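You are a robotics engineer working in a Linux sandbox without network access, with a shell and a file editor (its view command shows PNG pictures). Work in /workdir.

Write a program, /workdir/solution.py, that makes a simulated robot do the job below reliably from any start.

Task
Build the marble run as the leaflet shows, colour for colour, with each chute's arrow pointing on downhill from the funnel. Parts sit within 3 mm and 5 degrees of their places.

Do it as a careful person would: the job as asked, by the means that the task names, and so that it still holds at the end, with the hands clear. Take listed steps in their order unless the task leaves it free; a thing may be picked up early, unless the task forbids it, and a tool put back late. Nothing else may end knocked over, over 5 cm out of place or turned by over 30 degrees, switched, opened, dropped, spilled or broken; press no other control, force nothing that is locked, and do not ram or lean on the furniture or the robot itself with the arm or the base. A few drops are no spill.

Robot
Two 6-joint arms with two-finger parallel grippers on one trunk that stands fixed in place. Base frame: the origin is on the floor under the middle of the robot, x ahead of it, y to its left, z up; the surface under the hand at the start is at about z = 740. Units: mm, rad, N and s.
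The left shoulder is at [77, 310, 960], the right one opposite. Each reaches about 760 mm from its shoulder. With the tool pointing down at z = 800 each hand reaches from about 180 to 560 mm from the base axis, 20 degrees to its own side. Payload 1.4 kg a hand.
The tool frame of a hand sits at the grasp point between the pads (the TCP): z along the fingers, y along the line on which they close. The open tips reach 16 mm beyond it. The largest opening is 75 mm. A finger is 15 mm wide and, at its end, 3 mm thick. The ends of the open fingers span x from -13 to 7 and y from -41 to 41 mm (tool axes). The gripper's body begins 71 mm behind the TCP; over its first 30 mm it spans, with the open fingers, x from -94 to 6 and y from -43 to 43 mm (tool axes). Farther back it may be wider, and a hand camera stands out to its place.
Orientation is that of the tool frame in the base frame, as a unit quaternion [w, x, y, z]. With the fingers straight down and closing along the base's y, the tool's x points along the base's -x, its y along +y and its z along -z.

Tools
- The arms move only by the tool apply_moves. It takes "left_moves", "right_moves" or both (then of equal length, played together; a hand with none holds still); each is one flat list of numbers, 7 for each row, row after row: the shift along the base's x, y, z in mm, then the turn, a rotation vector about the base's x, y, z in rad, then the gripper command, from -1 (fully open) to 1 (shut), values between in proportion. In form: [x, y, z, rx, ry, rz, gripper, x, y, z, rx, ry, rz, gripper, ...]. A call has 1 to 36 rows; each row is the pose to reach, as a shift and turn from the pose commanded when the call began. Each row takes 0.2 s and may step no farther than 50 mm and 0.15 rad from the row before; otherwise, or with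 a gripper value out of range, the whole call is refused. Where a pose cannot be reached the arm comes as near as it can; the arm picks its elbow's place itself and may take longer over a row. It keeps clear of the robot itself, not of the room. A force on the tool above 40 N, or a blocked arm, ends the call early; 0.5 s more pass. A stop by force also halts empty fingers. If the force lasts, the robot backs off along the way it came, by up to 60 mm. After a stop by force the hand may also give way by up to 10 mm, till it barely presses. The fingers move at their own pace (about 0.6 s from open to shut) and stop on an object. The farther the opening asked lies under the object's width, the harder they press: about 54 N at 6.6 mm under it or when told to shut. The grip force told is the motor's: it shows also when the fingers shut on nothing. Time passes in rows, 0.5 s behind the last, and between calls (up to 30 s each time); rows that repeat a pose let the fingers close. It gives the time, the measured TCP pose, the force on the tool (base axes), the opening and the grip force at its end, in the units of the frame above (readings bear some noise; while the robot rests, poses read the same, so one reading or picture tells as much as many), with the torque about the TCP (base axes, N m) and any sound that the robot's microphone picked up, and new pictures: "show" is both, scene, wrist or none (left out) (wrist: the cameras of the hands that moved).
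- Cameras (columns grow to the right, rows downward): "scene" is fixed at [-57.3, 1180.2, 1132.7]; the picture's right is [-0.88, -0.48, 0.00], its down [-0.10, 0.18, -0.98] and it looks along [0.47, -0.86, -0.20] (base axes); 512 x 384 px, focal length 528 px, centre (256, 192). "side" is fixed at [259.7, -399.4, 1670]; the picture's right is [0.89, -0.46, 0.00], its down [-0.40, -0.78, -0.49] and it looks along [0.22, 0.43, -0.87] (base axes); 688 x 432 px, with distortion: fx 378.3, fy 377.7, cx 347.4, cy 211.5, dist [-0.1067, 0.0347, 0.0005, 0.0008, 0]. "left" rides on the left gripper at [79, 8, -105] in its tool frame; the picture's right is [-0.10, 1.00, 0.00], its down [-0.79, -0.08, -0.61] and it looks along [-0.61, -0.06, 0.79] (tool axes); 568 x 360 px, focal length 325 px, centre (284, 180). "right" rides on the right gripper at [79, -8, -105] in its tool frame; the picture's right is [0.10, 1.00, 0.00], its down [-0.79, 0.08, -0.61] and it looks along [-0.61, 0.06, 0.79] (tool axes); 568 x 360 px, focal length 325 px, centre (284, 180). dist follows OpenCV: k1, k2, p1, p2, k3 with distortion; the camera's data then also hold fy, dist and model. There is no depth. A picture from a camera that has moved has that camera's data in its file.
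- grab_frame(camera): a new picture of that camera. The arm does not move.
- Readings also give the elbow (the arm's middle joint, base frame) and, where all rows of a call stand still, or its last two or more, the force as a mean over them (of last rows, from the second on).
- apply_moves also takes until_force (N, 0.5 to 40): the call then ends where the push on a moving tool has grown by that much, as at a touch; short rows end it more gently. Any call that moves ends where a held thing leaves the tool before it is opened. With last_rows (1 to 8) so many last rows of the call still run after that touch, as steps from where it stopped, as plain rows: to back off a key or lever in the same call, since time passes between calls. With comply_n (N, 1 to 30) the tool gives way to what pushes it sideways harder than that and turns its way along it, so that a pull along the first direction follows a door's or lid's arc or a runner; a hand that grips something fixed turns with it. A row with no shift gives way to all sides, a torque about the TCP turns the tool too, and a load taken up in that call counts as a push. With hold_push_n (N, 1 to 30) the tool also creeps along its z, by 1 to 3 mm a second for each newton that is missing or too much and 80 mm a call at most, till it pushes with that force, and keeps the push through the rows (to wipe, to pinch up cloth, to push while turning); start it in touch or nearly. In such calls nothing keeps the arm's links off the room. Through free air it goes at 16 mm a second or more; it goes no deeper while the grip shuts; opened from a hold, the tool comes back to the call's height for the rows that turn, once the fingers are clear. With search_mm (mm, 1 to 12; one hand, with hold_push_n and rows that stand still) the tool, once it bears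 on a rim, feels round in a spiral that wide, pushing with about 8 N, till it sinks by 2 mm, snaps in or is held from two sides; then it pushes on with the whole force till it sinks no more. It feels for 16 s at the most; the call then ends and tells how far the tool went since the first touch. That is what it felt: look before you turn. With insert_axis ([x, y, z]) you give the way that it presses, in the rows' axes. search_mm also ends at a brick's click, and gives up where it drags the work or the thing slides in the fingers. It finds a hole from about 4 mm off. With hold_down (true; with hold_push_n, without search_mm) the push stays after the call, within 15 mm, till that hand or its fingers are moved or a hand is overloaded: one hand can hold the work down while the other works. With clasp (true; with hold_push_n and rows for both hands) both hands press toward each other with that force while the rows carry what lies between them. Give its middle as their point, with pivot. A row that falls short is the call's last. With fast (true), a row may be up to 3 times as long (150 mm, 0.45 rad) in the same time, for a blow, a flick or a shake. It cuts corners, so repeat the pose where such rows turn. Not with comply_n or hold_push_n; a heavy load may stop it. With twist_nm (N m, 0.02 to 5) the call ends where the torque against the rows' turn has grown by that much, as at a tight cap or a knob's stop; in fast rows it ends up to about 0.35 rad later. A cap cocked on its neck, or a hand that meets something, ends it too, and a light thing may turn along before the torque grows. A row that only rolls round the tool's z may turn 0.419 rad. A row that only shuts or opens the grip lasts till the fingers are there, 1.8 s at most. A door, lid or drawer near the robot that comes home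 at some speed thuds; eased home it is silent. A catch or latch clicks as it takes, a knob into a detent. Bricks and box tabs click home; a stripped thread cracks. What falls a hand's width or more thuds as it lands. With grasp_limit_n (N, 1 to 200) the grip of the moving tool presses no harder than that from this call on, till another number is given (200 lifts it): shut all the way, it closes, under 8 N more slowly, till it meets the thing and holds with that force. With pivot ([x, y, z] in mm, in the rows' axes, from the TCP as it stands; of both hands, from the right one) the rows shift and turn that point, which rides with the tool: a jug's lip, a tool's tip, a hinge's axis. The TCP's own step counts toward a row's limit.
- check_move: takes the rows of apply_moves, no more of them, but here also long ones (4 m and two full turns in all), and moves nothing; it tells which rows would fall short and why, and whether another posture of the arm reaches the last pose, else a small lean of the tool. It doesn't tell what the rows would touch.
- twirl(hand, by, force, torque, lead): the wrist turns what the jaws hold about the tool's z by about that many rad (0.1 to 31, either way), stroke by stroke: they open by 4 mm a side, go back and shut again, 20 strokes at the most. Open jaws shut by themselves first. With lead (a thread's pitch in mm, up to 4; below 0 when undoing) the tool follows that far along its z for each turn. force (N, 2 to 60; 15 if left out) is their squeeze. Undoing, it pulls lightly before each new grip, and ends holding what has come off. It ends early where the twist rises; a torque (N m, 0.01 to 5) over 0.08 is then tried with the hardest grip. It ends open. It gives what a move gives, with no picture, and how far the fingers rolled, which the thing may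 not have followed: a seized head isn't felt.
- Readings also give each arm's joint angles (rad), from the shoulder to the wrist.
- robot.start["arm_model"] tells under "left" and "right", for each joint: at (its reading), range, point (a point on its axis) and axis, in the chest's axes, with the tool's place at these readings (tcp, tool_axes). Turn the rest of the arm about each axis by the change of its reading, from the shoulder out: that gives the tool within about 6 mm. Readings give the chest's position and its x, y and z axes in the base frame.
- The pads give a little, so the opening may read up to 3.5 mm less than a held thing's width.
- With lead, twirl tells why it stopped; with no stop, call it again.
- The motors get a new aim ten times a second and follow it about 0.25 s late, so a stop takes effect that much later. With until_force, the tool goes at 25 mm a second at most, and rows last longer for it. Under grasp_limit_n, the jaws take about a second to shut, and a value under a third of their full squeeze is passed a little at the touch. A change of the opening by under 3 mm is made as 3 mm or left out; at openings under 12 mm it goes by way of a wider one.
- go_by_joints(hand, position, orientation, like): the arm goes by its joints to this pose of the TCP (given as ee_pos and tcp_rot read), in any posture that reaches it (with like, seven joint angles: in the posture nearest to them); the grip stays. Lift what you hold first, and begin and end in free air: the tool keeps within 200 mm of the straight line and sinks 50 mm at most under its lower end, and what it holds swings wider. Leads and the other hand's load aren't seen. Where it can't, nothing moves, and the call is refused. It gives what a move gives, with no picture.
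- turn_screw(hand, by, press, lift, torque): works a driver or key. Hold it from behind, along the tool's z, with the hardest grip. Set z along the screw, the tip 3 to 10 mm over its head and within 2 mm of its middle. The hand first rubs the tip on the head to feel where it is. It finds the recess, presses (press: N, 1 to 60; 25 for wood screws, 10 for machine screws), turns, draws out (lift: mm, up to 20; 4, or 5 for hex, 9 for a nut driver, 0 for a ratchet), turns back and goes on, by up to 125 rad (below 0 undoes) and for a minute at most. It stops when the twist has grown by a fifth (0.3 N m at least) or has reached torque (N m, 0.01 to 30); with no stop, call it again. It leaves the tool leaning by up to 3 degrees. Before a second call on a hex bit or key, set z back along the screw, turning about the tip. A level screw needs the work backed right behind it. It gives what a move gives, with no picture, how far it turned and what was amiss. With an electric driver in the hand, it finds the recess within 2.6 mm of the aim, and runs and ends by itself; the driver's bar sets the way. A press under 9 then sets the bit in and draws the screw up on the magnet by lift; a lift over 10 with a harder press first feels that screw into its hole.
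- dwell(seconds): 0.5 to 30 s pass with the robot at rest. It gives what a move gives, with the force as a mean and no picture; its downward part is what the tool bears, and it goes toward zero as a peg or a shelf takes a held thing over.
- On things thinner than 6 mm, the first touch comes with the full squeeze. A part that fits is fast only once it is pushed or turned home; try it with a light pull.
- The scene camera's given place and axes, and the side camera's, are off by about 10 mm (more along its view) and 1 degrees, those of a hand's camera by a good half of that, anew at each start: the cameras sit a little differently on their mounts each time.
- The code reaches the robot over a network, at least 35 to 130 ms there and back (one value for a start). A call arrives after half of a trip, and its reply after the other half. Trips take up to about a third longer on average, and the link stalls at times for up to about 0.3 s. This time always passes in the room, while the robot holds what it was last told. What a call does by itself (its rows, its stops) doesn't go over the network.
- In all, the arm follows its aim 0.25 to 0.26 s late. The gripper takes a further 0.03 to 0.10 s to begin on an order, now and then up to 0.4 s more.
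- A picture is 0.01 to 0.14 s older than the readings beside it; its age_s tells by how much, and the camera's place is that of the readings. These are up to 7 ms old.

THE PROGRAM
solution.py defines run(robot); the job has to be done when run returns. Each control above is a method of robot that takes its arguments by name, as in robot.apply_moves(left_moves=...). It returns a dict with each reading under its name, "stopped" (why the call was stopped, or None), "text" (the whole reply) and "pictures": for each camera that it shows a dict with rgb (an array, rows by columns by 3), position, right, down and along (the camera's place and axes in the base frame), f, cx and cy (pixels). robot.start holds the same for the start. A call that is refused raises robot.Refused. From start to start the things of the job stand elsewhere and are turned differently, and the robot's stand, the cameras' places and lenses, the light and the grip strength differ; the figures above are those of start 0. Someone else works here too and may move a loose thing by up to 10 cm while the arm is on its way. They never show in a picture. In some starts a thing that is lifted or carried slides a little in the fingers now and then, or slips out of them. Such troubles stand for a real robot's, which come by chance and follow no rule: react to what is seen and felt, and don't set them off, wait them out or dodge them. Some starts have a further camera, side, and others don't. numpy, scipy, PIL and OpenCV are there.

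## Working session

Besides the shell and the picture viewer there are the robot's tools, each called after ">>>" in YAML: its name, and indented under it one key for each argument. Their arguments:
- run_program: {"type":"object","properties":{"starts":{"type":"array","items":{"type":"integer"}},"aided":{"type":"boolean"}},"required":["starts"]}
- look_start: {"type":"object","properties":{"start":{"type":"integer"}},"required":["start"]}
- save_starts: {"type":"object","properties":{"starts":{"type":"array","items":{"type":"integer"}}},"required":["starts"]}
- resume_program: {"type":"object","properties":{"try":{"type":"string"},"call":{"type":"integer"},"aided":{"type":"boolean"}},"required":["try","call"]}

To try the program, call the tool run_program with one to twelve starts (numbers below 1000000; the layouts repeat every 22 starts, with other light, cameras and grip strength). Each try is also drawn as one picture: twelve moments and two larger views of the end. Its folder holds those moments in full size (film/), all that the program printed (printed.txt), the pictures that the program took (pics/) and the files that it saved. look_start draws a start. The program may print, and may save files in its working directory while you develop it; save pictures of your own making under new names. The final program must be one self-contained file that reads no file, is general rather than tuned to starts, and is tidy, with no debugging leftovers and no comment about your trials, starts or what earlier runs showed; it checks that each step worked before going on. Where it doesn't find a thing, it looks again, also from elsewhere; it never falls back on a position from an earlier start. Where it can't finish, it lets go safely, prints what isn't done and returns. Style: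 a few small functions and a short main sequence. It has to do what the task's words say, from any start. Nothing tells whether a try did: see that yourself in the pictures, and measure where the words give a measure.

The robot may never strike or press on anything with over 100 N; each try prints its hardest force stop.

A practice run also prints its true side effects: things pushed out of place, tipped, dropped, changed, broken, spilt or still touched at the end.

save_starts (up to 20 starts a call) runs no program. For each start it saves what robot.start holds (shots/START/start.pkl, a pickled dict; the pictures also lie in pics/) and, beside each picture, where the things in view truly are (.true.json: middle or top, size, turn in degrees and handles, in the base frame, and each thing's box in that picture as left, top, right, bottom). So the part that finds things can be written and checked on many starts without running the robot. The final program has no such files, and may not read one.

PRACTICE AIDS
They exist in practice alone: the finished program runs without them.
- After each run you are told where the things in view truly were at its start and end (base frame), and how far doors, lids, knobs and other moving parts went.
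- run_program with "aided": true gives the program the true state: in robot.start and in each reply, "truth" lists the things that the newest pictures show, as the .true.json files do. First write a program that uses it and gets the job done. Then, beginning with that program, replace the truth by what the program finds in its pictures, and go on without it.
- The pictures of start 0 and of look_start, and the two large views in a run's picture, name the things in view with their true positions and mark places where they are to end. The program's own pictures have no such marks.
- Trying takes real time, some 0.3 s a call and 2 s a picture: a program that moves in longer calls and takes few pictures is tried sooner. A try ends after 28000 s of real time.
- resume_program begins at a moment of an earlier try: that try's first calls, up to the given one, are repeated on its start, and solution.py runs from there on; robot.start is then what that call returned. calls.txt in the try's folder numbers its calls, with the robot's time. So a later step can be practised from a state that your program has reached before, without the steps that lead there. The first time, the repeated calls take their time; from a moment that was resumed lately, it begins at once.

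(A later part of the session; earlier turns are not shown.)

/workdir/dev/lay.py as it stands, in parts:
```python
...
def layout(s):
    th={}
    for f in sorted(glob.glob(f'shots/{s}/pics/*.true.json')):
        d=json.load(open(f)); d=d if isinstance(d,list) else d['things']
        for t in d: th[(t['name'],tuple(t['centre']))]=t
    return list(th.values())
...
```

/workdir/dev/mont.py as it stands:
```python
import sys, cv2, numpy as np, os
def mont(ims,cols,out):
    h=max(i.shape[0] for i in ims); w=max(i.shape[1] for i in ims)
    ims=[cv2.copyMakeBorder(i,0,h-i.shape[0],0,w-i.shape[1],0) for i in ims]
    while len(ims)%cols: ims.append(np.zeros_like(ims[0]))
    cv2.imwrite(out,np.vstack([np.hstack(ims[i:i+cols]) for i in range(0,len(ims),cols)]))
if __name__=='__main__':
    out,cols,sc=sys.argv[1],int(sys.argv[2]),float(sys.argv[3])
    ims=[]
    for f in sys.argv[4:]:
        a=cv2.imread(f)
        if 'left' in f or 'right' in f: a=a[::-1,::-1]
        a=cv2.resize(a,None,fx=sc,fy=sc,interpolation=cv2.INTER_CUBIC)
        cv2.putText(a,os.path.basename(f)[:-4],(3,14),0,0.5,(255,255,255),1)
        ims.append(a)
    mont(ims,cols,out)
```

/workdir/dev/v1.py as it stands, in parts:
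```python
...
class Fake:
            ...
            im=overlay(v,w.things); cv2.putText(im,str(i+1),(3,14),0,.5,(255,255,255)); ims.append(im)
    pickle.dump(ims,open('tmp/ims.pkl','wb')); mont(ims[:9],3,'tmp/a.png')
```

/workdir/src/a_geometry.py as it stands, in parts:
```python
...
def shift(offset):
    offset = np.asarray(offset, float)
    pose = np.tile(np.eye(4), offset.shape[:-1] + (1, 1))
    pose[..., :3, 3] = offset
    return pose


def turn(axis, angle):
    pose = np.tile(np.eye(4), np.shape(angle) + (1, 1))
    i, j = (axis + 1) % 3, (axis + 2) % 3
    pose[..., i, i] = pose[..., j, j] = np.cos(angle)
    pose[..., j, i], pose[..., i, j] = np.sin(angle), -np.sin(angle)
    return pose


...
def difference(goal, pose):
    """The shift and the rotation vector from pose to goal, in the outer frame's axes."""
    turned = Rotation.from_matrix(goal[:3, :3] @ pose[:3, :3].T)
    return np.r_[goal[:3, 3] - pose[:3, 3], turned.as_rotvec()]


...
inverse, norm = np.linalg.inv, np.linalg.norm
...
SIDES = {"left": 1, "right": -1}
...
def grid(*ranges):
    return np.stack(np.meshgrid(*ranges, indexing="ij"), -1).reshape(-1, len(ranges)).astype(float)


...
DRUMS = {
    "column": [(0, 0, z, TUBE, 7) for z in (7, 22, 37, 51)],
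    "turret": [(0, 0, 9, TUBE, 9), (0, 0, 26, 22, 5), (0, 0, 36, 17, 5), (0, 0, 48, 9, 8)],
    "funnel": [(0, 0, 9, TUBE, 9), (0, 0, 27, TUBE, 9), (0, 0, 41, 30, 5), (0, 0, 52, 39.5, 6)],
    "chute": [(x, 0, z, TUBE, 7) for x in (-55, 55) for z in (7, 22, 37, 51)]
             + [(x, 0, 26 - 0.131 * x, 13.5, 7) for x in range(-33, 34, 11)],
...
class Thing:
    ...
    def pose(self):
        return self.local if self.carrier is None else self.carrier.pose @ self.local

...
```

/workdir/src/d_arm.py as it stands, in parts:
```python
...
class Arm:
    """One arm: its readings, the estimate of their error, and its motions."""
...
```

```bash
cd /workdir && cat dev/v3.py; cat tmp/o2 | cut -c1-170
```

```text
from v1 import *
mt=pickle.load(open('tmp/mount.pkl','rb')); out=[]
def locate(o,h,s,truth):
    best=None
    for d3 in (0,-.1,.1,-.2,.2):
        a=Arm(Fake(o),h); a.mount=shift(mt[s,h][0]); a.mount[:3,:3]=mt[s,h][1]; w=World([a]); v=View(a,o['pictures'][h]['rgb']); p0=a.pose.copy()
        for t in truth: w.put(Thing(t['name'].split()[0],t['name'].split()[-1],np.eye(4)),shift((*t['centre'][:2],740))@turn(Z,np.radians(t['yaw'])),spread(.5,.3,.003,.008))
        w.covariance[:9,:9]*=9; a.correct(np.eye(9)[2]*d3); w.track(v,72); P=w.track(v,24); v.draw(w.things); M=[v.match(t) for t in w.things]
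        n=sum(m.edges for m in M); sup=sum(m.edges*m.support for m in M)/max(n,1)
        if n>200 and sup>.7: return a,p0
    return a,None
if __name__=='__main__':
  for run in sys.argv[1:]:
    L=pickle.load(open(run+'/log.pkl','rb')); s=int(run.split('start')[1]); truth=layout(s); last=None
    for i,(name,h,o) in enumerate(L):
        if o['stopped']: print('STOP',i,o['stopped'],o[h+'_ee_pos'],o[h+'_wrist_force'])
        if h not in o.get('pictures',{}): continue
        a,p0=locate(o,h,s,truth)
        if p0 is None: print(i,'fail'); continue
        Rz=turn(Z,-a.reading[0])[:3,:3]; e=difference(a.pose,p0); qt=solve_joints(h,a.pose)
        out.append(dict(run=run,i=i,h=h,t=o['time'],q=a.reading,true=a.pose,read=p0))
        print(run[9:],h[0],'t%.1f'%o['time'],'bend %.2f'%(a.reading[2]+ELBOW_BEND),'pos',Rz@e[:3],'rot',np.degrees(Rz@e[3:]),'dq',np.round(1000*(qt-a.reading)).astype(int))
  pickle.dump(out,open('tmp/err2.pkl','wb'))
start1 r t8.5 bend 1.51 pos [ -6.1 -12.7 -12.1] rot [ 0.4  5.4 -2.5] dq [-30  65 -74 103  -1 -15]
start1 r t14.2 bend 1.12 pos [ -5.8 -13.  -13.2] rot [ 0.3  5.6 -2.5] dq [ -25   77 -107  127   -5  -19]
start1 r t19.7 bend 0.88 pos [ -6.1 -13.  -14. ] rot [ 0.3  5.4 -2.4] dq [ -24   87 -129  137   -5  -18]
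start1 r t25.2 bend 0.68 pos [ -7.  -13.  -14.6] rot [ 0.2  5.4 -2.4] dq [ -22  102 -161  153   -7  -19]
start1 r t30.7 bend 0.54 pos [ -8.2 -12.7 -15. ] rot [ 0.2  5.4 -2.5] dq [ -21  116 -190  168   -9  -21]
start1 r t36.2 bend 0.40 pos [-11.2 -13.  -15.8] rot [ 0.2  5.5 -2.5] dq [ -22  128 -218  185   -8  -21]
start1 r t41.6 bend 0.31 pos [-15.8 -12.6 -17.3] rot [ 0.2  5.4 -2.5] dq [-21  64 -86 116  -9 -20]
start1 r t47.1 bend 0.26 pos [-20.4 -12.5 -18.6] rot [ 0.2  5.4 -2.5] dq [-21   1  44  50  -9 -21]
STOP 26 stopped in row 1 (right hand): the force on the tool passed its limit at 40 N (the readings are from after the stop); the commanded pose is now the measured one [
start1 r t52.8 bend 0.27 pos [-19.2 -11.7 -17.5] rot [ 0.2  5.7 -2.4] dq [-21  49 -50 100  -6 -21]
start1 r t54.3 bend 1.50 pos [ 43.  -11.4  30.1] rot [ 0.3 -0.2 -2.3] dq [ -24  124 -316  188   -3  -16]
start1 r t55.2 bend 1.49 pos [ 40.5 -11.6  33.9] rot [ 0.2 -3.1 -2.2] dq [ -24   69 -229  106   -3  -15]
start1 r t56.0 bend 1.49 pos [ 16.  -11.7   8.4] rot [ 0.3  1.5 -2.2] dq [ -26   68 -147  106   -2  -13]
start1 r t56.9 bend 1.50 pos [ -6.6 -11.3 -12.6] rot [ 0.4  5.5 -2.1] dq [-27  67 -73 102   1 -11]
start1 r t57.7 bend 1.50 pos [ -6.5 -11.2 -12.6] rot [ 0.3  5.5 -2.2] dq [-27  68 -75 104  -1 -12]
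start1 r t58.6 bend 1.50 pos [ -6.6 -11.3 -12.6] rot [ 0.3  5.5 -2.2] dq [-27  68 -74 103   0 -12]
start1 r t59.4 bend 1.50 pos [ -6.5 -11.4 -12.8] rot [ 0.4  5.4 -2.1] dq [-28  67 -73 101   1 -11]
start1 r t61.0 bend 0.36 pos [-23.3 -12.4 -34.2] rot [ 0.2  8.4 -2.5] dq [-21  98 -95 143  -8 -21]
start1 r t61.9 bend 0.37 pos [-31.7 -12.2 -47.4] rot [ 0.2 11.6 -2.5] dq [ -21  162 -177  219   -7  -21]
start1 r t62.7 bend 0.37 pos [-16.5 -12.3 -22.9] rot [ 0.2  6.7 -2.5] dq [ -21  120 -177  174   -9  -21]
start1 r t63.5 bend 0.36 pos [-12.9 -12.3 -15.7] rot [ 0.2  5.4 -2.5] dq [ -20  110 -181  166   -9  -21]
start1 r t64.4 bend 0.36 pos [-12.9 -12.3 -15.7] rot [ 0.2  5.4 -2.5] dq [ -20  111 -183  167   -9  -21]
start1 r t65.2 bend 0.36 pos [-12.9 -12.5 -15.7] rot [ 0.2  5.5 -2.5] dq [ -21  114 -189  171   -8  -21]
start1 r t66.1 bend 0.36 pos [-12.8 -12.4 -15.7] rot [ 0.2  5.5 -2.5] dq [ -21  116 -192  172   -8  -21]
start1 l t78.6 bend 1.52 pos [-5.4  6.4 -5.1] rot [-1.2  2.4  1.1] dq [ 23  19 -19  42 -19   7]
start1 l t84.2 bend 1.13 pos [-5.5  7.  -6.2] rot [-1.2  2.4  1.1] dq [ 21  20 -22  44 -19   9]
start1 l t89.7 bend 0.89 pos [-5.9  7.1 -6.3] rot [-1.2  2.5  1.1] dq [ 20  22 -28  49 -19  10]
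start1 l t95.2 bend 0.68 pos [-5.8  7.1 -6.6] rot [-1.3  2.5  1.1] dq [ 19  26 -36  53 -19  11]
start1 l t100.7 bend 0.53 pos [-6.1  6.9 -7. ] rot [-1.2  2.5  1.1] dq [ 18  30 -43  57 -18  12]
start1 l t106.2 bend 0.40 pos [-6.5  7.1 -6.8] rot [-1.2  2.4  1.1] dq [ 18  28 -39  53 -17  12]
start1 l t111.7 bend 0.30 pos [-7.2  7.  -7.1] rot [-1.2  2.3  1.2] dq [ 18  22 -27  46 -17  13]
start1 l t117.2 bend 0.23 pos [-8.2  6.6 -7.4] rot [-1.2  2.4  1.2] dq [ 17  14 -11  40 -16  14]
start1 l t123.0 bend 0.16 pos [-9.9  6.7 -8.3] rot [-1.2  2.4  1.1] dq [ 17 -22  64   0 -16  12]
start1 l t124.5 bend 1.48 pos [17.1  6.1 17.4] rot [-1.1 -1.6  1. ] dq [ 20  20 -93  44 -18   7]
start1 l t125.4 bend 1.48 pos [-5.2  5.7 -5.8] rot [-1.2  2.4  1.1] dq [ 21  20 -19  41 -18   8]
start1 l t126.2 bend 1.48 pos [-5.5  5.7 -6.1] rot [-1.2  2.5  1.1] dq [ 21  20 -18  41 -18   8]
start1 l t127.1 bend 1.48 pos [-5.5  5.8 -6.1] rot [-1.2  2.5  1.1] dq [ 21  21 -18  41 -18   8]
start1 l t127.9 bend 1.48 pos [-5.5  5.7 -6.2] rot [-1.2  2.5  1.1] dq [ 21  21 -18  41 -18   8]
start1 l t128.9 bend 1.48 pos [-5.5  5.8 -6.1] rot [-1.2  2.5  1.1] dq [ 21  20 -18  41 -18   8]
start1 l t129.7 bend 1.49 pos [-5.6  5.8 -6.1] rot [-1.2  2.5  1.1] dq [ 21  21 -19  42 -18   8]
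start1 l t131.4 bend 0.31 pos [-13.2   7.2 -17.5] rot [-1.3  4.2  1.1] dq [ 18  24   0  49 -18  12]
start1 l t132.2 bend 0.31 pos [-6.9  6.7 -6.9] rot [-1.2  2.4  1.2] dq [ 17  31 -46  58 -16  14]
start1 l t133.1 bend 0.31 pos [-7.   6.5 -7.1] rot [-1.2  2.4  1.2] dq [ 16  25 -34  50 -15  14]
start1 l t133.9 bend 0.31 pos [-6.8  6.7 -7. ] rot [-1.2  2.4  1.2] dq [ 17  30 -44  56 -16  14]
start1 l t134.8 bend 0.31 pos [-6.8  6.7 -7.1] rot [-1.2  2.4  1.2] dq [ 17  31 -47  58 -16  13]
start1 l t135.6 bend 0.31 pos [-6.8  6.6 -7.1] rot [-1.2  2.4  1.2] dq [ 17  30 -44  56 -16  13]
start1 l t136.5 bend 0.31 pos [-6.9  6.6 -7.1] rot [-1.2  2.4  1.2] dq [ 17  28 -40  53 -15  14]
start3 r t9.5 bend 1.51 pos [0.1 7.3 7.7] rot [-1.6 -4.2  0.9] dq [ 28 -60  80 -93 -31   5]
start3 r t15.3 bend 1.12 pos [0.  8.1 7.1] rot [-1.6 -4.2  1.2] dq [  25  -65  106 -113  -27   11]
start3 r t20.8 bend 0.86 pos [-0.3  7.8  6.2] rot [-1.4 -4.2  1. ] dq [  22  -78  139 -134  -23   10]
start3 r t26.3 bend 0.67 pos [-1.1  8.3  5.7] rot [-1.5 -4.4  1.1] dq [  23 -101  188 -164  -24   12]
start3 r t31.9 bend 0.50 pos [-2.5  8.5  5.3] rot [-1.6 -4.5  1. ] dq [  23 -129  247 -196  -26   11]
start3 r t37.4 bend 0.39 pos [-2.9  8.4  5.7] rot [-1.6 -4.4  1. ] dq [  23 -149  286 -213  -28   11]
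start3 r t42.9 bend 0.29 pos [-3.8  8.3  5.2] rot [-1.6 -4.4  1.1] dq [  22 -179  349 -246  -26   13]
start3 r t48.5 bend 0.22 pos [-5.9  8.3  4.3] rot [-1.5 -4.4  1.1] dq [  22 -214  421 -284  -25   12]
start3 r t54.1 bend 0.15 pos [-7.5  8.5  3.2] rot [-1.5 -4.3  1. ] dq [  22 -245  486 -317  -25   10]
start3 r t55.6 bend 1.50 pos [-59.7   6.8 -38.9] rot [-1.9  2.2  1.1] dq [  33 -111  318 -169  -35    3]
start3 r t56.5 bend 1.53 pos [-54.5   6.3 -41.5] rot [-1.9  4.7  1. ] dq [ 31 -61 243 -99 -34   3]
start3 r t57.3 bend 1.53 pos [-26.9   7.3 -17.4] rot [-1.8  0.3  0.9] dq [ 32 -63 163 -96 -35   3]
start3 r t58.1 bend 1.52 pos [-0.9  7.4  7. ] rot [-1.6 -4.1  1. ] dq [ 28 -60  85 -97 -30   7]
start3 r t59.0 bend 1.52 pos [-0.1  7.6  8.1] rot [-1.6 -4.3  1. ] dq [ 29 -60  81 -95 -31   7]
start3 r t59.9 bend 1.52 pos [-0.1  7.7  8.1] rot [-1.6 -4.3  1. ] dq [ 29 -60  81 -95 -31   6]
start3 r t60.7 bend 1.52 pos [-0.1  7.7  8. ] rot [-1.6 -4.3  1. ] dq [ 29 -60  82 -96 -32   6]
start3 r t62.3 bend 0.26 pos [12.5  7.3 26.9] rot [-1.4 -7.7  1.2] dq [  19 -158  249 -224  -20   16]
start3 r t63.2 bend 0.24 pos [13.9  8.1 30.6] rot [-1.3 -9.   1.1] dq [  20 -199  317 -275  -22   12]
start3 r t64.0 bend 0.25 pos [-1.9  8.2  4.9] rot [-1.4 -4.4  1.2] dq [  22 -181  355 -251  -23   11]
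start3 r t64.9 bend 0.25 pos [-3.6  8.2  2.5] rot [-1.5 -4.1  1.1] dq [  22 -184  367 -255  -24   11]
start3 r t65.8 bend 0.25 pos [-3.6  8.1  2.6] rot [-1.5 -4.1  1.1] dq [  22 -183  366 -254  -24   11]
start3 r t66.7 bend 0.25 pos [-3.5  8.1  2.6] rot [-1.4 -4.1  1.2] dq [  21 -182  364 -253  -23   11]
start3 r t67.5 bend 0.25 pos [-3.6  8.1  2.7] rot [-1.4 -4.1  1.1] dq [  22 -182  363 -252  -23   11]
start3 l t80.1 bend 1.51 pos [-5.1  7.4 -8. ] rot [-0.1  3.4  0.3] dq [ 19  35 -37  60  -8 -10]
start3 l t86.0 bend 1.12 pos [-4.7  7.5 -8.7] rot [-0.1  3.4  0.5] dq [ 16  41 -53  72  -5  -6]
start3 l t91.5 bend 0.86 pos [-5.3  7.4 -8.8] rot [-0.2  3.5  0.4] dq [ 15  48 -69  83  -6  -6]
start3 l t97.0 bend 0.66 pos [-5.5  6.5 -9.1] rot [0.  3.5 0.5] dq [ 12  57 -88  93  -1  -3]
start3 l t102.5 bend 0.52 pos [-6.6  6.1 -8.9] rot [0.1 3.5 0.7] dq [  10   62 -102  101    3    0]
start3 l t108.0 bend 0.41 pos [-7.8  6.4 -9. ] rot [0.1 3.5 0.6] dq [  10   63 -105  103    2    0]
start3 l t113.5 bend 0.31 pos [-9.7  5.9 -9.4] rot [0.2 3.6 0.7] dq [  9  57 -95 100   5   1]
start3 l t119.0 bend 0.24 pos [-11.6   6.3 -10.3] rot [0.  3.5 0.5] dq [ 11  25 -27  63   0  -2]
start3 l t124.5 bend 0.17 pos [-15.3   6.  -11.4] rot [0.  3.5 0.6] dq [ 10 -41 107  -4   1   0]
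start3 l t126.1 bend 1.50 pos [40.8  4.6 32.2] rot [ 0.  -2.3  0.2] dq [  10   84 -248  123   -4   -6]
start3 l t127.0 bend 1.49 pos [31.5  5.3 28.2] rot [-0.1 -3.3  0.2] dq [  13   39 -157   61   -7   -7]
start3 l t127.8 bend 1.49 pos [4.9 5.5 0.5] rot [-0.2  1.7  0.1] dq [ 15  39 -69  60  -9 -10]
start3 l t128.7 bend 1.50 pos [-5.5  5.5 -9. ] rot [-0.3  3.5  0.1] dq [ 15  38 -36  59 -10 -11]
start3 l t129.6 bend 1.50 pos [-5.6  5.2 -9. ] rot [-0.2  3.5  0.1] dq [ 14  38 -36  58  -9 -10]
start3 l t130.4 bend 1.50 pos [-5.5  5.3 -9.1] rot [-0.3  3.5  0.1] dq [ 15  38 -36  59  -9 -10]
start3 l t131.3 bend 1.50 pos [-5.5  5.4 -9. ] rot [-0.3  3.5  0. ] dq [ 15  38 -37  60 -10 -11]
start3 l t132.9 bend 0.34 pos [-14.    6.3 -22.1] rot [0.1 5.  0.7] dq [ 10  50 -38  75   3   0]
start3 l t133.8 bend 0.34 pos [-13.1   5.9 -18.4] rot [0.1 5.1 0.6] dq [ 10  73 -96 112   2   1]
start3 l t134.7 bend 0.33 pos [-8.9  6.  -9. ] rot [0.2 3.5 0.6] dq [   9   62 -106  105    4    0]
start3 l t135.5 bend 0.33 pos [-8.9  5.9 -9. ] rot [0.2 3.5 0.6] dq [   9   60 -101  102    4    0]
start3 l t136.4 bend 0.33 pos [-8.8  6.1 -8.9] rot [0.2 3.6 0.6] dq [   9   68 -117  112    3   -1]
start3 l t137.2 bend 0.33 pos [-8.8  6.  -9.1] rot [0.2 3.5 0.6] dq [   9   64 -108  106    3   -1]
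start3 l t138.1 bend 0.33 pos [-8.8  6.  -9.1] rot [0.2 3.6 0.6] dq [   9   65 -112  109    3   -1]
start12 r t9.3 bend 1.51 pos [-3.5 -1.5  1.2] rot [ 0.2 -0.7  2.6] dq [-10 -22  30 -19  30  47]
start12 r t15.1 bend 1.13 pos [-2.6 -3.2 -0.4] rot [ 0.2 -0.8  2.9] dq [-14 -21  40 -32  37  52]
start12 r t20.8 bend 0.87 pos [-3.1 -2.3 -1. ] rot [ 0.2 -0.9  2.9] dq [-10 -30  62 -47  34  50]
start12 r t26.6 bend 0.66 pos [-3.  -2.4 -0.8] rot [ 0.1 -0.9  2.8] dq [-10 -37  76 -53  33  49]
start12 r t32.1 bend 0.53 pos [-2.8 -2.4 -0.9] rot [ 0.2 -1.   2.9] dq [-10 -46  95 -65  33  50]
start12 r t37.8 bend 0.38 pos [-2.7 -3.1 -0.9] rot [ 0.2 -1.   2.9] dq [-11 -58 119 -78  35  51]
start12 r t43.3 bend 0.27 pos [-2.5 -3.  -0.8] rot [ 0.2 -0.8  2.8] dq [-11 -66 137 -84  34  50]
start12 r t48.9 bend 0.21 pos [-2.6 -2.9 -0.8] rot [ 0.2 -0.9  2.9] dq [ -11  -83  171 -103   34   50]
start12 r t54.4 bend 0.14 pos [-2.3 -3.2 -0.8] rot [ 0.2 -0.9  2.9] dq [ -11  -97  199 -117   34   51]
start12 r t55.9 bend 1.48 pos [-3.  -1.6  0.4] rot [ 0.2 -0.6  2.7] dq [-10 -18  29 -20  31  48]
start12 r t56.8 bend 1.49 pos [-3.2 -1.3  0.5] rot [ 0.2 -0.6  2.7] dq [-10 -19  30 -21  31  48]
start12 r t57.7 bend 1.49 pos [-3.1 -1.4  0.5] rot [ 0.2 -0.6  2.7] dq [-10 -19  30 -21  32  49]
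start12 r t58.5 bend 1.49 pos [-3.1 -1.2  0.6] rot [ 0.2 -0.6  2.7] dq [-10 -19  30 -21  31  48]
start12 r t59.4 bend 1.49 pos [-3.1 -1.3  0.7] rot [ 0.2 -0.6  2.7] dq [-10 -19  28 -19  31  48]
start12 r t60.2 bend 1.49 pos [-3.2 -1.3  0.6] rot [ 0.2 -0.6  2.7] dq [-10 -19  29 -20  31  48]
start12 r t61.1 bend 1.49 pos [-3.1 -1.4  0.5] rot [ 0.2 -0.7  2.7] dq [-10 -19  30 -21  32  49]
start12 r t62.8 bend 0.29 pos [-2.6 -2.9 -0.4] rot [ 0.1 -1.   2.8] dq [-10 -70 142 -88  33  50]
start12 r t63.6 bend 0.29 pos [-2.3 -3.6 -0.9] rot [ 0.2 -0.9  2.8] dq [-12 -66 136 -85  34  50]
start12 r t64.5 bend 0.29 pos [-2.3 -3.5 -0.8] rot [ 0.1 -0.9  2.8] dq [-12 -65 135 -84  33  50]
start12 r t65.4 bend 0.29 pos [-2.3 -3.6 -0.9] rot [ 0.1 -0.9  2.8] dq [-12 -66 137 -86  34  50]
start12 r t66.2 bend 0.29 pos [-2.4 -3.6 -0.8] rot [ 0.1 -0.9  2.8] dq [-12 -66 135 -84  33  50]
start12 r t67.1 bend 0.29 pos [-2.4 -3.5 -0.9] rot [ 0.1 -0.9  2.7] dq [-12 -67 138 -86  33  50]
start12 r t67.9 bend 0.29 pos [-2.4 -3.5 -0.8] rot [ 0.1 -0.9  2.7] dq [-11 -67 137 -86  33  49]
start12 l t80.7 bend 1.51 pos [-3.6  6.4 -6.2] rot [ 1.4  2.1 -1.6] dq [  9  22 -19  34   4 -43]
start12 l t86.4 bend 1.10 pos [-3.4  6.7 -7.1] rot [ 1.5  2.1 -1.5] dq [  8  25 -25  38   5 -42]
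start12 l t91.9 bend 0.86 pos [-3.7  6.9 -7.3] rot [ 1.6  2.2 -1.5] dq [  7  28 -33  44   7 -42]
start12 l t97.5 bend 0.66 pos [-4.3  6.7 -6.7] rot [ 1.6  2.4 -1.3] dq [  6  34 -50  58  10 -39]
start12 l t103.0 bend 0.51 pos [-4.5  7.1 -6.7] rot [ 1.6  2.5 -1.4] dq [  7  43 -68  69   9 -41]
start12 l t108.6 bend 0.37 pos [-5.1  7.3 -6.7] rot [ 1.5  2.5 -1.5] dq [  7  56 -96  85   7 -42]
start12 l t114.2 bend 0.31 pos [-5.5  7.5 -7.2] rot [ 1.5  2.6 -1.5] dq [   8   64 -111   93    6  -42]
start12 l t119.7 bend 0.26 pos [-6.4  6.8 -7.3] rot [ 1.5  2.5 -1.5] dq [  6  56 -97  85   7 -42]
start12 l t125.2 bend 0.17 pos [-9.1  6.7 -8.3] rot [ 1.6  2.5 -1.5] dq [  6  -3  26  21   7 -42]
start12 l t126.8 bend 1.47 pos [30.5  4.4 30.1] rot [ 1.5 -3.9 -1.7] dq [   3   25 -140   46    7  -42]
start12 l t127.6 bend 1.47 pos [9.3 4.7 5.9] rot [ 1.4 -0.1 -1.7] dq [  4  25 -61  35   5 -42]
start12 l t128.5 bend 1.48 pos [-3.9  4.7 -7.1] rot [ 1.4  2.3 -1.8] dq [  4  25 -20  34   5 -42]
start12 l t129.4 bend 1.48 pos [-3.9  4.6 -7.1] rot [ 1.4  2.2 -1.8] dq [  4  25 -19  34   5 -42]
start12 l t130.3 bend 1.48 pos [-3.9  4.7 -7.1] rot [ 1.4  2.2 -1.7] dq [  4  25 -19  34   5 -42]
start12 l t131.1 bend 1.48 pos [-4.   4.8 -7.1] rot [ 1.3  2.2 -1.8] dq [  5  25 -19  34   5 -42]
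start12 l t132.0 bend 1.48 pos [-3.9  4.8 -7.1] rot [ 1.3  2.2 -1.8] dq [  5  24 -19  33   5 -42]
start12 l t133.6 bend 0.25 pos [-14.    4.4 -21.3] rot [ 1.6  4.7 -1.6] dq [  2  33  -5  54  10 -39]
start12 l t134.5 bend 0.25 pos [-11.6   4.4 -16.9] rot [ 1.5  4.1 -1.6] dq [  2  52 -56  77  10 -39]
start12 l t135.3 bend 0.24 pos [-6.7  5.  -7.6] rot [ 1.5  2.5 -1.7] dq [  3  49 -81  76   7 -42]
start12 l t136.2 bend 0.24 pos [-6.7  5.2 -7.6] rot [ 1.5  2.5 -1.7] dq [  4  52 -87  79   7 -42]
start12 l t137.1 bend 0.24 pos [-6.7  5.1 -7.5] rot [ 1.5  2.5 -1.7] dq [  4  52 -87  80   7 -42]
start12 l t138.0 bend 0.24 pos [-6.6  5.1 -7.7] rot [ 1.5  2.5 -1.7] dq [  3  50 -82  77   7 -42]
start12 l t138.8 bend 0.24 pos [-6.9  5.1 -7.7] rot [ 1.6  2.5 -1.6] dq [  3  40 -61  65   8 -41]
```

View /workdir/start0/pics/000_side.png

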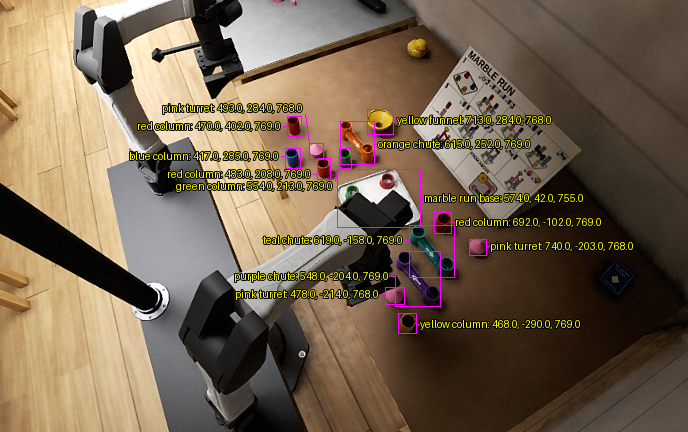

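```bash
cd /workdir && cat dev/v2.py; export OPENBLAS_NUM_THREADS=1; cat > dev/m1.py <<'E'
from v1 import *
D=pickle.load(open('tmp/err.pkl','rb')); print(len(D),D[0].keys())
from itertools import groupby
for k,g in groupby(sorted(D,key=lambda d:(d['run'],d['h'])),key=lambda d:(d['run'],d['h'])):
    g=list(g); print(k,len(g))
    if k[0].endswith('006_start1') or k[0].endswith('006_start20'):
      for d in g:
        e=difference(d['true'],d['read']); Rz=turn(Z,-d['q'][0])[:3,:3]; Rt=d['read'][:3,:3].T
        print('  ',np.round(d['q'],2).tolist(),'base',e[:3],np.degrees(e[3:]),'head',Rz@e[:3],np.degrees(Rz@e[3:]),'tool',Rt@e[:3],np.degrees(Rt@e[3:]))
E
python dev/m1.py | cut -c1-220 | head -90
```

```text
from v1 import *
from p1 import things_of
for f in sorted(glob.glob('src/*.py')): exec(compile(open(f).read(),f,'exec'))
mt=pickle.load(open('tmp/mount.pkl','rb')); out=[]
for run in sorted(glob.glob('runs/00[56]_*')):
    L=pickle.load(open(run+'/log.pkl','rb')); s=int(run.split('start')[1]); st=L[0][2]; r=Fake(st); truth=layout(s)
    for i,e in enumerate(L):
        o=e[2]
        for t in o.get('truth',[]):
            if 'base' in t['name']: truth=[u for u in truth if 'base' not in u['name']]+[t]
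        if len(e[1].get('right_moves',e[1].get('left_moves',[])))==35: continue
        for h,p in o.get('pictures',{}).items():
            if h not in SIDES: continue
            a=Arm(Fake(o),h); a.mount=shift(mt[s,h][0]); a.mount[:3,:3]=mt[s,h][1]; w=World([a]); v=View(a,p['rgb'])
            for t in truth:
                w.put(Thing(t['name'].split()[0],t['name'].split()[-1],np.eye(4)),shift((*t['centre'][:2],740))@turn(Z,np.radians(t['yaw'])),spread(.5,.3,.003,.008))
            w.covariance[:9,:9]*=4; p0=a.pose.copy(); w.track(v,72); P=w.track(v,24); v.draw(w.things); M=[v.match(t) for t in w.things]
            n=sum(m.edges for m in M); sup=sum(m.edges*m.support for m in M)/max(n,1)
            if n>200 and sup>.7: out.append(dict(run=run,i=i,h=h,q=a.reading,true=a.pose,read=p0,n=n,cam=v.camera))
pickle.dump(out,open('tmp/err.pkl','wb'))
for d in out:
    if d['run'] in('runs/006_start1','runs/005_start3'):
        Rz=turn(Z,-d['q'][0])[:3,:3]; e=difference(d['true'],d['read']); print(d['run'][5:],d['i'],d['h'][0],np.degrees(d['q']).round(0),Rz@e[:3],np.degrees(Rz@e[3:]))
201 dict_keys(['run', 'i', 'h', 'q', 'true', 'read', 'n', 'cam'])
('runs/005_start0', 'left') 11
('runs/005_start0', 'right') 9
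('runs/005_start1', 'left') 11
('runs/005_start1', 'right') 9
('runs/005_start14', 'left') 9
('runs/005_start14', 'right') 7
('runs/005_start17', 'left') 12
('runs/005_start17', 'right') 11
('runs/005_start26', 'left') 9
('runs/005_start26', 'right') 8
('runs/005_start3', 'left') 11
('runs/005_start3', 'right') 9
('runs/006_start1', 'left') 15
   [0.52, 0.42, -0.17, -0.27, 0.01, -0.52] base [ 1.9 -6.  -2.4] [-2.   1.2  1.5] head [-1.3 -6.2 -2.4] [-1.1  2.1  1.5] tool [-1.9 -6.1  2.3] [ 2.   1.3 -1.5]
   [-0.05, 0.21, -0.21, -0.34, -0.01, -0.01] base [-2.6  2.2 -4. ] [-1.2  2.4  1.4] head [-2.8  2.  -4. ] [-1.3  2.3  1.4] tool [3.9 2.  2.9] [ 0.8  2.3 -1.8]
   [-0.48, 0.56, -0.73, -0.2, -0.0, 0.01] base [-2.3  8.2 -4. ] [0.1 2.5 1.3] head [-5.8  6.2 -4. ] [-1.1  2.2  1.3] tool [6.8 6.3 1.6] [ 0.5  2.2 -1.6]
   [-0.48, 0.56, -0.45, -0.17, -0.02, -0.27] base [-1.1  8.2 -1.6] [0.6 2.1 1.8] head [-4.8  6.7 -1.6] [-0.4  2.2  1.8] tool [6.5 5.2 1.2] [ 0.9  2.  -1.8]
   [-0.44, 0.97, -0.88, -0.45, -0.01, -0.01] base [-3.8  5.5 -4.3] [0.1 2.5 1. ] head [-5.8  3.4 -4.3] [-0.9  2.3  1. ] tool [7.  3.4 2. ] [ 0.5  2.3 -1.3]
   [-0.4, 0.94, -0.49, -1.03, -0.0, -0.0] base [-3.3  4.8 -8.3] [-0.1  2.8  0.7] head [-4.9  3.2 -8.3] [-1.2  2.5  0.7] tool [8.7 3.1 4.2] [ 0.6  2.5 -1.2]
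   [-0.46, 0.99, -0.62, -1.13, 0.24, 0.24] base [-1.1  7.8 -9.2] [-0.2  2.4  0.5] head [-4.4  6.5 -9.2] [-1.2  2.1  0.5] tool [7.9 7.6 5.1] [-0.   2.4 -0.7]
   [-0.31, 0.85, -0.59, -0.59, 0.01, 0.01] base [-3.2  4.1 -5. ] [-0.1  2.6  1.2] head [-4.3  2.9 -5. ] [-0.9  2.4  1.2] tool [5.7 2.9 3.4] [ 0.4  2.4 -1.4]
   [-0.18, 0.74, -0.27, -0.64, -0.03, -0.23] base [-2.1  4.7 -2.7] [-0.3  2.5  1.7] head [-2.9  4.2 -2.7] [-0.7  2.4  1.7] tool [4.2 3.4 2.1] [ 1.   2.1 -1.9]
   [0.02, 0.23, 0.56, -1.28, -0.23, -0.39] base [-2.4 -0.2 -5.1] [-1.4  2.8  1.1] head [-2.4 -0.2 -5.1] [-1.3  2.8  1.1] tool [ 4.5 -1.2  3.3] [ 1.5  2.  -2.2]
   [-0.52, 0.23, 0.53, -1.3, 0.08, 0.14] base [-0.8  7.9 -5.6] [0.1 2.6 1.1] head [-4.6  6.5 -5.6] [-1.2  2.3  1.1] tool [5.9 7.2 2.9] [ 0.2  2.4 -1.4]
   [0.02, 0.68, -0.14, -1.1, -0.14, -0.24] base [-1.9 -0.8 -6.1] [-1.4  2.5  0.9] head [-1.9 -0.8 -6.1] [-1.4  2.5  0.9] tool [ 4.7 -1.4  4.2] [ 1.2  2.1 -1.8]
   [0.14, 0.49, 0.14, -0.91, 0.02, 0.1] base [-0.8 -3.4 -3.7] [-1.6  2.3  1.2] head [-1.3 -3.3 -3.7] [-1.3  2.5  1.2] tool [ 2.5 -3.1  3.1] [ 0.6  2.6 -1.5]
   [-0.02, 0.42, 0.35, -1.39, -0.04, -0.05] base [-1.4  2.2 -7.3] [-1.4  2.5  1.2] head [-1.4  2.2 -7.3] [-1.4  2.5  1.2] tool [5.5 2.1 5. ] [ 0.6  2.4 -1.9]
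   [0.24, 0.24, 0.08, -0.48, -0.01, -0.01] base [-0.8 -4.5 -2.9] [-1.5  1.7  1.2] head [-1.9 -4.2 -2.9] [-1.   2.   1.2] tool [ 2.3 -4.2  2.6] [ 0.8  2.  -1.4]
('runs/006_start1', 'right') 14
   [0.36, 0.35, -0.07, -0.31, 0.01, -0.36] base [ 1.7 -8.5 -1.1] [-2.6  4.3 -2.5] head [-1.5 -8.5 -1.1] [-0.9  5.  -2.5] tool [-1.6 -8.5  1. ] [2.6 4.3 2.5]
   [0.06, 0.22, -0.21, -0.33, -0.01, -0.01] base [-2.7  0.7 -5.9] [-0.5  5.3 -2.4] head [-2.6  0.8 -5.9] [-0.2  5.3 -2.4] tool [4.3 0.8 4.8] [0.9 5.4 2.1]
   [0.47, 0.59, -0.77, -0.18, -0.0, -0.01] base [ -0.7 -10.5  -8.5] [-2.7  4.8 -2.7] head [-5.5 -9.  -8.5] [-0.2  5.5 -2.7] tool [ 8.  -9.1  6. ] [1.2 5.5 2.4]
   [0.49, 0.56, -0.45, -0.16, 0.02, 0.26] base [  0.7 -12.2  -1.8] [-3.5  4.5 -2.6] head [ -5.1 -11.1  -1.8] [-1.   5.6 -2.6] tool [ 7.9 -9.4  1.4] [-0.4  5.6  2.6]
   [0.58, 1.03, -0.91, -0.62, 0.0, 0.0] base [ -1.5 -18.1 -16.4] [-2.8  5.1 -2.4] head [-11.2 -14.3 -16.4] [ 0.4  5.8 -2.4] tool [ 17.8 -14.3   8.9] [0.7 5.8 2.3]
   [0.6, 1.19, -0.94, -1.13, -0.26, -0.22] base [  1.2 -17.1 -22.4] [-2.1  5.2 -1.9] head [ -8.6 -14.8 -22.4] [ 1.2  5.4 -1.9] tool [ 19.5 -17.1  11.1] [2.  5.5 0.6]
   [0.48, 1.02, -0.9, -0.5, -0.01, -0.01] base [ -5.5 -13.3 -13.1] [-2.7  4.9 -2.3] head [-11.   -9.2 -13.1] [-0.1  5.6 -2.3] tool [15.  -9.3  8.2] [1.  5.6 2. ]
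   [0.22, 1.08, -0.93, -0.52, -0.12, -0.34] base [-9.7 -5.2 -9.6] [-1.1  5.  -2.2] head [-10.6  -3.   -9.6] [ 0.   5.1 -2.2] tool [11.8 -6.6  5.5] [2.5 4.8 1.5]
   [0.17, 0.62, -0.04, -0.9, 0.06, 0.17] base [23.5  0.7 16.1] [ 0.   0.3 -2.3] head [23.3 -3.2 16.1] [ 0.1  0.3 -2.3] tool [-26.5  -7.2  -7.9] [0.6 0.3 2.2]
   [0.18, 0.17, 0.67, -1.42, -0.08, -0.11] base [ -1.7  -5.7 -12.8] [-0.3  5.3 -2.3] head [ -2.7  -5.3 -12.8] [ 0.7  5.2 -2.3] tool [ 8.7 -5.6  9.6] [1.3 5.3 1.9]
   [0.31, 1.22, -1.0, -1.06, -0.3, -0.26] base [-12.4 -13.3 -30.3] [-0.6  6.  -1.8] head [-15.9  -8.8 -30.3] [ 1.3  5.9 -1.8] tool [ 30.4 -14.4  10.6] [2.1 5.9 0.3]
   [0.5, 0.23, 0.56, -1.33, -0.02, -0.04] base [46.9  8.5 32.3] [ 1.9 -2.5 -2.5] head [ 45.2 -15.2  32.3] [ 0.4 -3.1 -2.5] tool [-56.  -13.1  -3.8] [ 0.8 -3.1  2.4]
   [-0.07, 0.49, 0.1, -0.85, 0.06, 0.21] base [-3.3  0.6 -3.1] [ 0.6  5.6 -2.4] head [-3.4  0.4 -3.1] [ 0.2  5.6 -2.4] tool [3.9 1.1 2.2] [-0.8  5.5  2.7]
   [-0.23, 0.25, 0.08, -0.48, 0.01, 0.01] base [-2.1  6.9 -2. ] [ 1.2  5.  -2.3] head [-3.7  6.2 -2. ] [ 0.   5.2 -2.3] tool [3.9 6.2 1.5] [0.3 5.2 2.4]
('runs/006_start12', 'left') 15
('runs/006_start12', 'right') 13
('runs/006_start20', 'left') 15
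   [0.54, 0.09, 0.09, -0.18, 0.02, -0.53] base [-0.7 -3.3  0.1] [-1.4 -1.6  5.1] head [-2.3 -2.5  0.1] [-2.  -0.6  5.1] tool [ 0.7 -3.3 -0.2] [ 1.4 -1.5 -5.1]
   [-0.06, 0.2, -0.21, -0.33, -0.01, -0.0] base [-2.5 -0.6  0. ] [-3.1  0.2  4.1] head [-2.5 -0.8  0. ] [-3.1 -0.   4.1] tool [ 2.3 -0.8 -0.8] [ 1.6 -0.  -4.9]
   [-0.47, 0.57, -0.75, -0.19, -0.0, 0.0] base [-2.9  1.1  0.1] [-2.5  1.7  4.3] head [-3.1 -0.4  0.1] [-3.   0.4  4.3] tool [ 2.9 -0.4 -1.2] [ 1.3  0.4 -5.1]
   [-0.48, 0.56, -0.46, -0.17, -0.01, -0.27] base [-3.8  2.6 -1.3] [-1.6  0.8  5. ] head [-4.6  0.6 -1.3] [-1.8 -0.   5. ] tool [ 4.7 -0.7  1. ] [ 1.4 -0.5 -5.1]
   [-0.48, 0.64, -0.31, -0.69, -0.01, -0.01] base [-4.2  1.7 -0.7] [-2.6  1.6  3.8] head [-4.5 -0.5 -0.7] [-3.1  0.2  3.8] tool [ 4.4 -0.5 -0.9] [ 1.5  0.2 -4.6]
   [-0.44, 0.65, -0.05, -1.23, 0.0, -0.0] base [-4.3  2.4 -1.7] [-3.5  1.8  2.9] head [-4.9  0.4 -1.7] [-3.9  0.1  2.9] tool [ 5.   0.4 -1.5] [ 1.5  0.1 -4.7]
   [-0.5, 0.73, -0.13, -1.35, 0.24, 0.25] base [-2.1  4.5 -2.6] [-3.9  1.4  2.4] head [-4.   3.  -2.6] [-4.1 -0.7  2.4] tool [ 3.8  4.1 -0.1] [ 1.3  0.7 -4.5]
   [-0.34, 0.57, -0.12, -0.78, 0.01, 0.01] base [-3.7  0.6 -1.3] [-2.6  1.   4. ] head [-3.7 -0.7 -1.3] [-2.8  0.1  4. ] tool [ 3.9 -0.6  0.1] [ 1.4  0.1 -4.7]
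   [-0.08, 0.06, 0.84, -1.57, -0.32, -0.37] base [-4.3 -0.1 -0.2] [-3.7  1.7  2.8] head [-4.3 -0.5 -0.2] [-3.9  1.4  2.8] tool [ 2.8 -2.4 -2.2] [ 1.2 -0.6 -4.8]
   [-0.15, 0.32, 0.44, -1.3, -0.08, -0.12] base [-2.9  1.3 -0.5] [-3.6  0.9  3.5] head [-3.1  0.9 -0.5] [-3.6  0.4  3.5] tool [ 3.   0.4 -1.2] [ 1.3 -0.2 -4.9]
   [0.21, 0.36, 0.36, -1.23, -0.21, -0.37] base [-2.4 -1.   0.9] [-3.8  0.2  3.5] head [-2.5 -0.5  0.9] [-3.7  0.9  3.5] tool [ 1.3 -1.4 -1.9] [ 1.3 -0.6 -4.9]
   [-0.19, 0.65, -0.13, -0.89, 0.02, 0.08] base [-1.9  1.8 -0.4] [-3.2  0.5  3.9] head [-2.2  1.4 -0.4] [-3.3 -0.1  3.9] tool [ 2.1  1.6 -0.4] [ 1.6  0.2 -4.9]
   [0.01, 0.64, -0.14, -0.68, -0.02, -0.12] base [-1.7 -0.8  0.9] [-2.3  0.   4.5] head [-1.7 -0.8  0.9] [-2.3  0.   4.5] tool [ 1.4 -1.  -1.2] [ 1.4 -0.2 -4.9]
   [-0.07, 0.79, -0.36, -0.89, -0.01, -0.0] base [-1.6  2.  -0.2] [-3.4  0.4  3.7] head [-1.7  1.9 -0.2] [-3.5  0.2  3.7] tool [ 1.6  1.8 -0.6] [ 1.4  0.1 -4.9]
   [0.24, 0.24, 0.06, -0.48, 0.0, 0.01] base [-0.1 -3.8  0.9] [-2.2 -0.6  4.6] head [-1.  -3.6  0.9] [-2.3 -0.1  4.6] tool [ 0.9 -3.6 -1.1] [ 1.5 -0.1 -4.9]
('runs/006_start20', 'right') 13
   [0.05, 0.2, -0.21, -0.33, 0.01, 0.01] base [-1.8 -2.4  0.4] [-0.7 -0.8  1.9] head [-2.  -2.3  0.4] [-0.7 -0.7  1.9] tool [ 1.7 -2.3 -1.1] [ 0.  -0.7 -2. ]
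   [0.47, 0.56, -0.73, -0.2, 0.01, -0.0] base [-2.4 -0.1 -0. ] [-0.8 -1.2  1.5] head [-2.2  1.  -0. ] [-1.3 -0.7  1.5] tool [ 2.   1.  -0.8] [ 0.6 -0.7 -1.8]
   [0.48, 0.56, -0.46, -0.17, 0.01, 0.27] base [ 0.3 -0.9 -1.3] [-0.3 -1.   1.7] head [-0.1 -0.9 -1.3] [-0.8 -0.8  1.7] tool [ 0.5 -0.8  1.3] [ 0.8 -0.5 -1.8]
   [0.65, 0.97, -0.87, -0.44, 0.01, 0.0] base [-0.3 -1.1 -1.8] [-0.7 -1.2  1.6] head [-0.9 -0.7 -1.8] [-1.3 -0.5  1.6] tool [ 1.4 -0.7  1.4] [ 0.7 -0.5 -2. ]
   [0.6, 0.9, -0.42, -1.07, 0.0, 0.0] base [-2.3  1.  -2.5] [-1.1 -1.2  1.6] head [-1.4  2.2 -2.5] [-1.6 -0.4  1.6] tool [2.5 2.2 1.3] [ 0.4 -0.4 -2.2]
   [0.65, 0.96, -0.55, -1.17, -0.23, -0.24] base [-0.8 -1.4 -2.3] [-1.2 -1.   1.1] head [-1.5 -0.6 -2.3] [-1.5 -0.1  1.1] tool [ 2.5 -1.1  0.8] [ 0.2 -0.5 -1.8]
   [0.54, 0.76, -0.45, -0.66, -0.01, -0.01] base [-1.5  0.6 -1.6] [-0.9 -1.1  1.8] head [-1.   1.3 -1.6] [-1.4 -0.5  1.8] tool [1.5 1.3 1.1] [ 0.7 -0.5 -2.1]
   [0.24, 1.06, -0.88, -0.59, 0.13, 0.32] base [-0.2 -0.2  0.1] [-0.9 -0.8  1.7] head [-0.2 -0.2  0.1] [-1.1 -0.6  1.7] tool [ 0.2 -0.1 -0.2] [ 0.4 -0.2 -2. ]
   [0.29, 0.52, 0.21, -1.39, 0.03, 0.03] base [-1.3 -1.2 -0.2] [-1.2 -0.9  1.4] head [-1.6 -0.8 -0.2] [-1.5 -0.5  1.4] tool [ 1.3 -0.7 -0.8] [ 0.3 -0.4 -2. ]
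   [0.4, 0.18, 0.59, -1.26, -0.06, -0.12] base [-0.4 -1.1 -0.2] [-1.  -1.   1.6] head [-0.8 -0.9 -0.2] [-1.3 -0.5  1.6] tool [ 0.7 -1.  -0.1] [ 0.4 -0.7 -2. ]
   [0.46, 0.51, 0.09, -1.0, -0.1, -0.24] base [-0.7 -1.3 -0.2] [-0.8 -1.1  1.7] head [-1.2 -0.8 -0.2] [-1.2 -0.6  1.7] tool [ 0.9 -1.1 -0.2] [ 0.2 -0.9 -2. ]
   [-0.05, 0.23, 0.56, -1.32, 0.08, 0.14] base [-1.5 -0.1  0.6] [-1.2 -0.7  1.6] head [-1.5 -0.2  0.6] [-1.2 -0.8  1.6] tool [ 1.   0.1 -1.3] [ 0.3 -0.6 -2. ]
   [-0.24, 0.25, 0.05, -0.48, -0.01, -0.01] base [-3.2  1.  -0.3] [-0.8 -1.   1.8] head [-3.4  0.1 -0.3] [-0.6 -1.1  1.8] tool [ 3.3  0.1 -0.3] [ 0.2 -1.2 -1.8]
```

```bash
cd /workdir && export OPENBLAS_NUM_THREADS=1; cat > dev/m2.py <<'E'
from v1 import *
for s in range(0,40,3):
    st=pickle.load(open(f'shots/{s}/start.pkl','rb')); o=[]
    for h in SIDES:
        a=Arm(Fake(st),h); q=st[h+'_tcp_rot']; R=Rotation.from_quat([*q[1:],q[0]]).as_matrix(); P=shift(st[h+'_ee_pos']); P[:3,:3]=R; d=difference(P,a.pose); o+=[a.pose[:3,3],norm(d[:3]).round(2),np.degrees(norm(d[3:])).round(2)]
    print(s,st['chest position'],*o)
for s in range(22):
    print(s,[(t['name'],t['centre'],t['size']) for t in layout(s) if t['name'].split()[-1] not in DRUMS])
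print(st.keys()); print([ (j['range']) for j in st['arm_model']['left']['joints']] if 'joints' in st['arm_model']['left'] else st['arm_model']['left'])
E
python dev/m2.py | cut -c1-260
```

```text
0 [-0.0, -0.2, 959.9] [273.7 449.3 991.3] 0.03 0.11 [ 348.  -186.1  955.7] 0.02 0.11
3 [-0.2, 0.1, 960.0] [268.8 452.5 953.6] 0.03 0.11 [ 254.3 -474.9  991.2] 0.03 0.04
6 [0.0, 0.0, 960.0] [270.5 453.  978.5] 0.04 0.06 [ 347.  -188.3  955.2] 0.03 0.14
9 [-0.1, 0.0, 960.0] [332.2 518.9 956.8] 0.03 0.09 [ 378.3 -195.5  955.8] 0.01 0.1
12 [-0.1, -0.0, 959.9] [ 267.3  454.1 1008.3] 0.01 0.08 [ 254.9 -470.5  974.2] 0.05 0.08
15 [-0.2, -0.0, 960.0] [300.8 391.9 953.3] 0.03 0.07 [ 302.8 -319.9  954.7] 0.05 0.12
18 [-0.0, 0.0, 960.1] [ 292.   419.2 1000.7] 0.02 0.02 [ 347.1 -242.3  957.6] 0.03 0.1
21 [-0.0, -0.0, 960.0] [287.1 424.1 980.2] 0.02 0.08 [ 326.6 -224.7  954.8] 0.04 0.14
24 [-0.0, -0.1, 960.0] [263.4 454.3 982.2] 0.04 0.12 [ 322.5 -529.5  957.1] 0.02 0.06
27 [-0.0, -0.2, 959.9] [ 283.3  429.2 1004.8] 0.04 0.08 [ 318.3 -233.9 1026. ] 0.03 0.04
30 [0.1, -0.1, 959.9] [333.5 516.4 956.4] 0.03 0.15 [ 354.7 -174.1  956. ] 0.01 0.04
33 [0.1, 0.2, 959.9] [272.1 454.4 953.6] 0.05 0.03 [ 313.7 -538.6  955.6] 0.03 0.06
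36 [0.1, -0.1, 960.0] [ 275.4  447.  1004.6] 0.03 0.05 [ 288.8 -165.8 1015.7] 0.03 0.08
39 [-0.0, 0.1, 960.0] [334.9 515.3 955.6] 0.03 0.03 [ 319.  -532.4  957.3] 0.04 0.14
0 []
1 []
2 []
3 []
4 []
5 []
6 []
7 []
8 []
9 []
10 []
11 []
12 []
13 []
14 []
15 []
16 []
17 []
18 []
19 []
20 []
21 []
dict_keys(['stopped', 'text', 'time', 'left_ee_pos', 'left_tcp_rot', 'left_wrist_force', 'left_ft_torque', 'left_finger_gap', 'left_grasp_force', 'left_joint angles', 'left_elbow', 'right_ee_pos', 'right_tcp_rot', 'right_wrist_force', 'right_ft_torque', 'right
{'at': [-0.58486, 0.42464, 0.0, 1.40429, 1.29661, 1.59209, -0.58259], 'range': [[-2.58309, 3.01942], [-1.53589, 2.05949], [0.0, 0.0], [0.03491, 3.05433], [-1.53589, 1.53589], [0.03491, 3.10669], [-2.05949, 2.05949]], 'point': [[60.0, 300.0, -40.9], [76.7, 311.
```

```bash
cd /workdir && export OPENBLAS_NUM_THREADS=1; cat dev/mont.py; cat > dev/m3.py <<'E'
from v1 import *
ims=[];done=set()
for s in range(40):
    st=pickle.load(open(f'shots/{s}/start.pkl','rb'))
    if 'side' not in st['pictures'] or s%22 in done: continue
    p=st['pictures']['side']; done.add(s%22)
    g=grid(np.arange(1000,300,-2.5),np.arange(750,-750,-2.5),(740,)); Rm=np.array([p['right'],p['down'],p['along']]); Y_=(g-p['position'])@Rm.T
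    u,_=cv2.projectPoints(Y_,np.zeros(3),np.zeros(3),np.array([[p['f'],0,p['cx']],[0,p.get('fy',p['f']),p['cy']],[0,0,1.]]),np.array(p.get('dist',[0]*5),float))
    im=cv2.remap(p['rgb'],u.reshape(280,600,2).astype(np.float32),None,1)[:,:,::-1].copy()
    cv2.rectangle(im,(int(300/2.5),int(400/2.5)),(int(1200/2.5),int(580/2.5)),(0,255,0)); cv2.putText(im,str(s),(3,14),0,.5,(255,255,255)); ims.append(im)
print(len(ims)); mont(ims[:15],3,'tmp/a.png')
E
python dev/m3.py
```

```text
import sys, cv2, numpy as np, os
def mont(ims,cols,out):
    h=max(i.shape[0] for i in ims); w=max(i.shape[1] for i in ims)
    ims=[cv2.copyMakeBorder(i,0,h-i.shape[0],0,w-i.shape[1],0) for i in ims]
    while len(ims)%cols: ims.append(np.zeros_like(ims[0]))
    cv2.imwrite(out,np.vstack([np.hstack(ims[i:i+cols]) for i in range(0,len(ims),cols)]))
if __name__=='__main__':
    out,cols,sc=sys.argv[1],int(sys.argv[2]),float(sys.argv[3])
    ims=[]
    for f in sys.argv[4:]:
        a=cv2.imread(f)
        if 'left' in f or 'right' in f: a=a[::-1,::-1]
        a=cv2.resize(a,None,fx=sc,fy=sc,interpolation=cv2.INTER_CUBIC)
        cv2.putText(a,os.path.basename(f)[:-4],(3,14),0,0.5,(255,255,255),1)
        ims.append(a)
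    mont(ims,cols,out)
22
```

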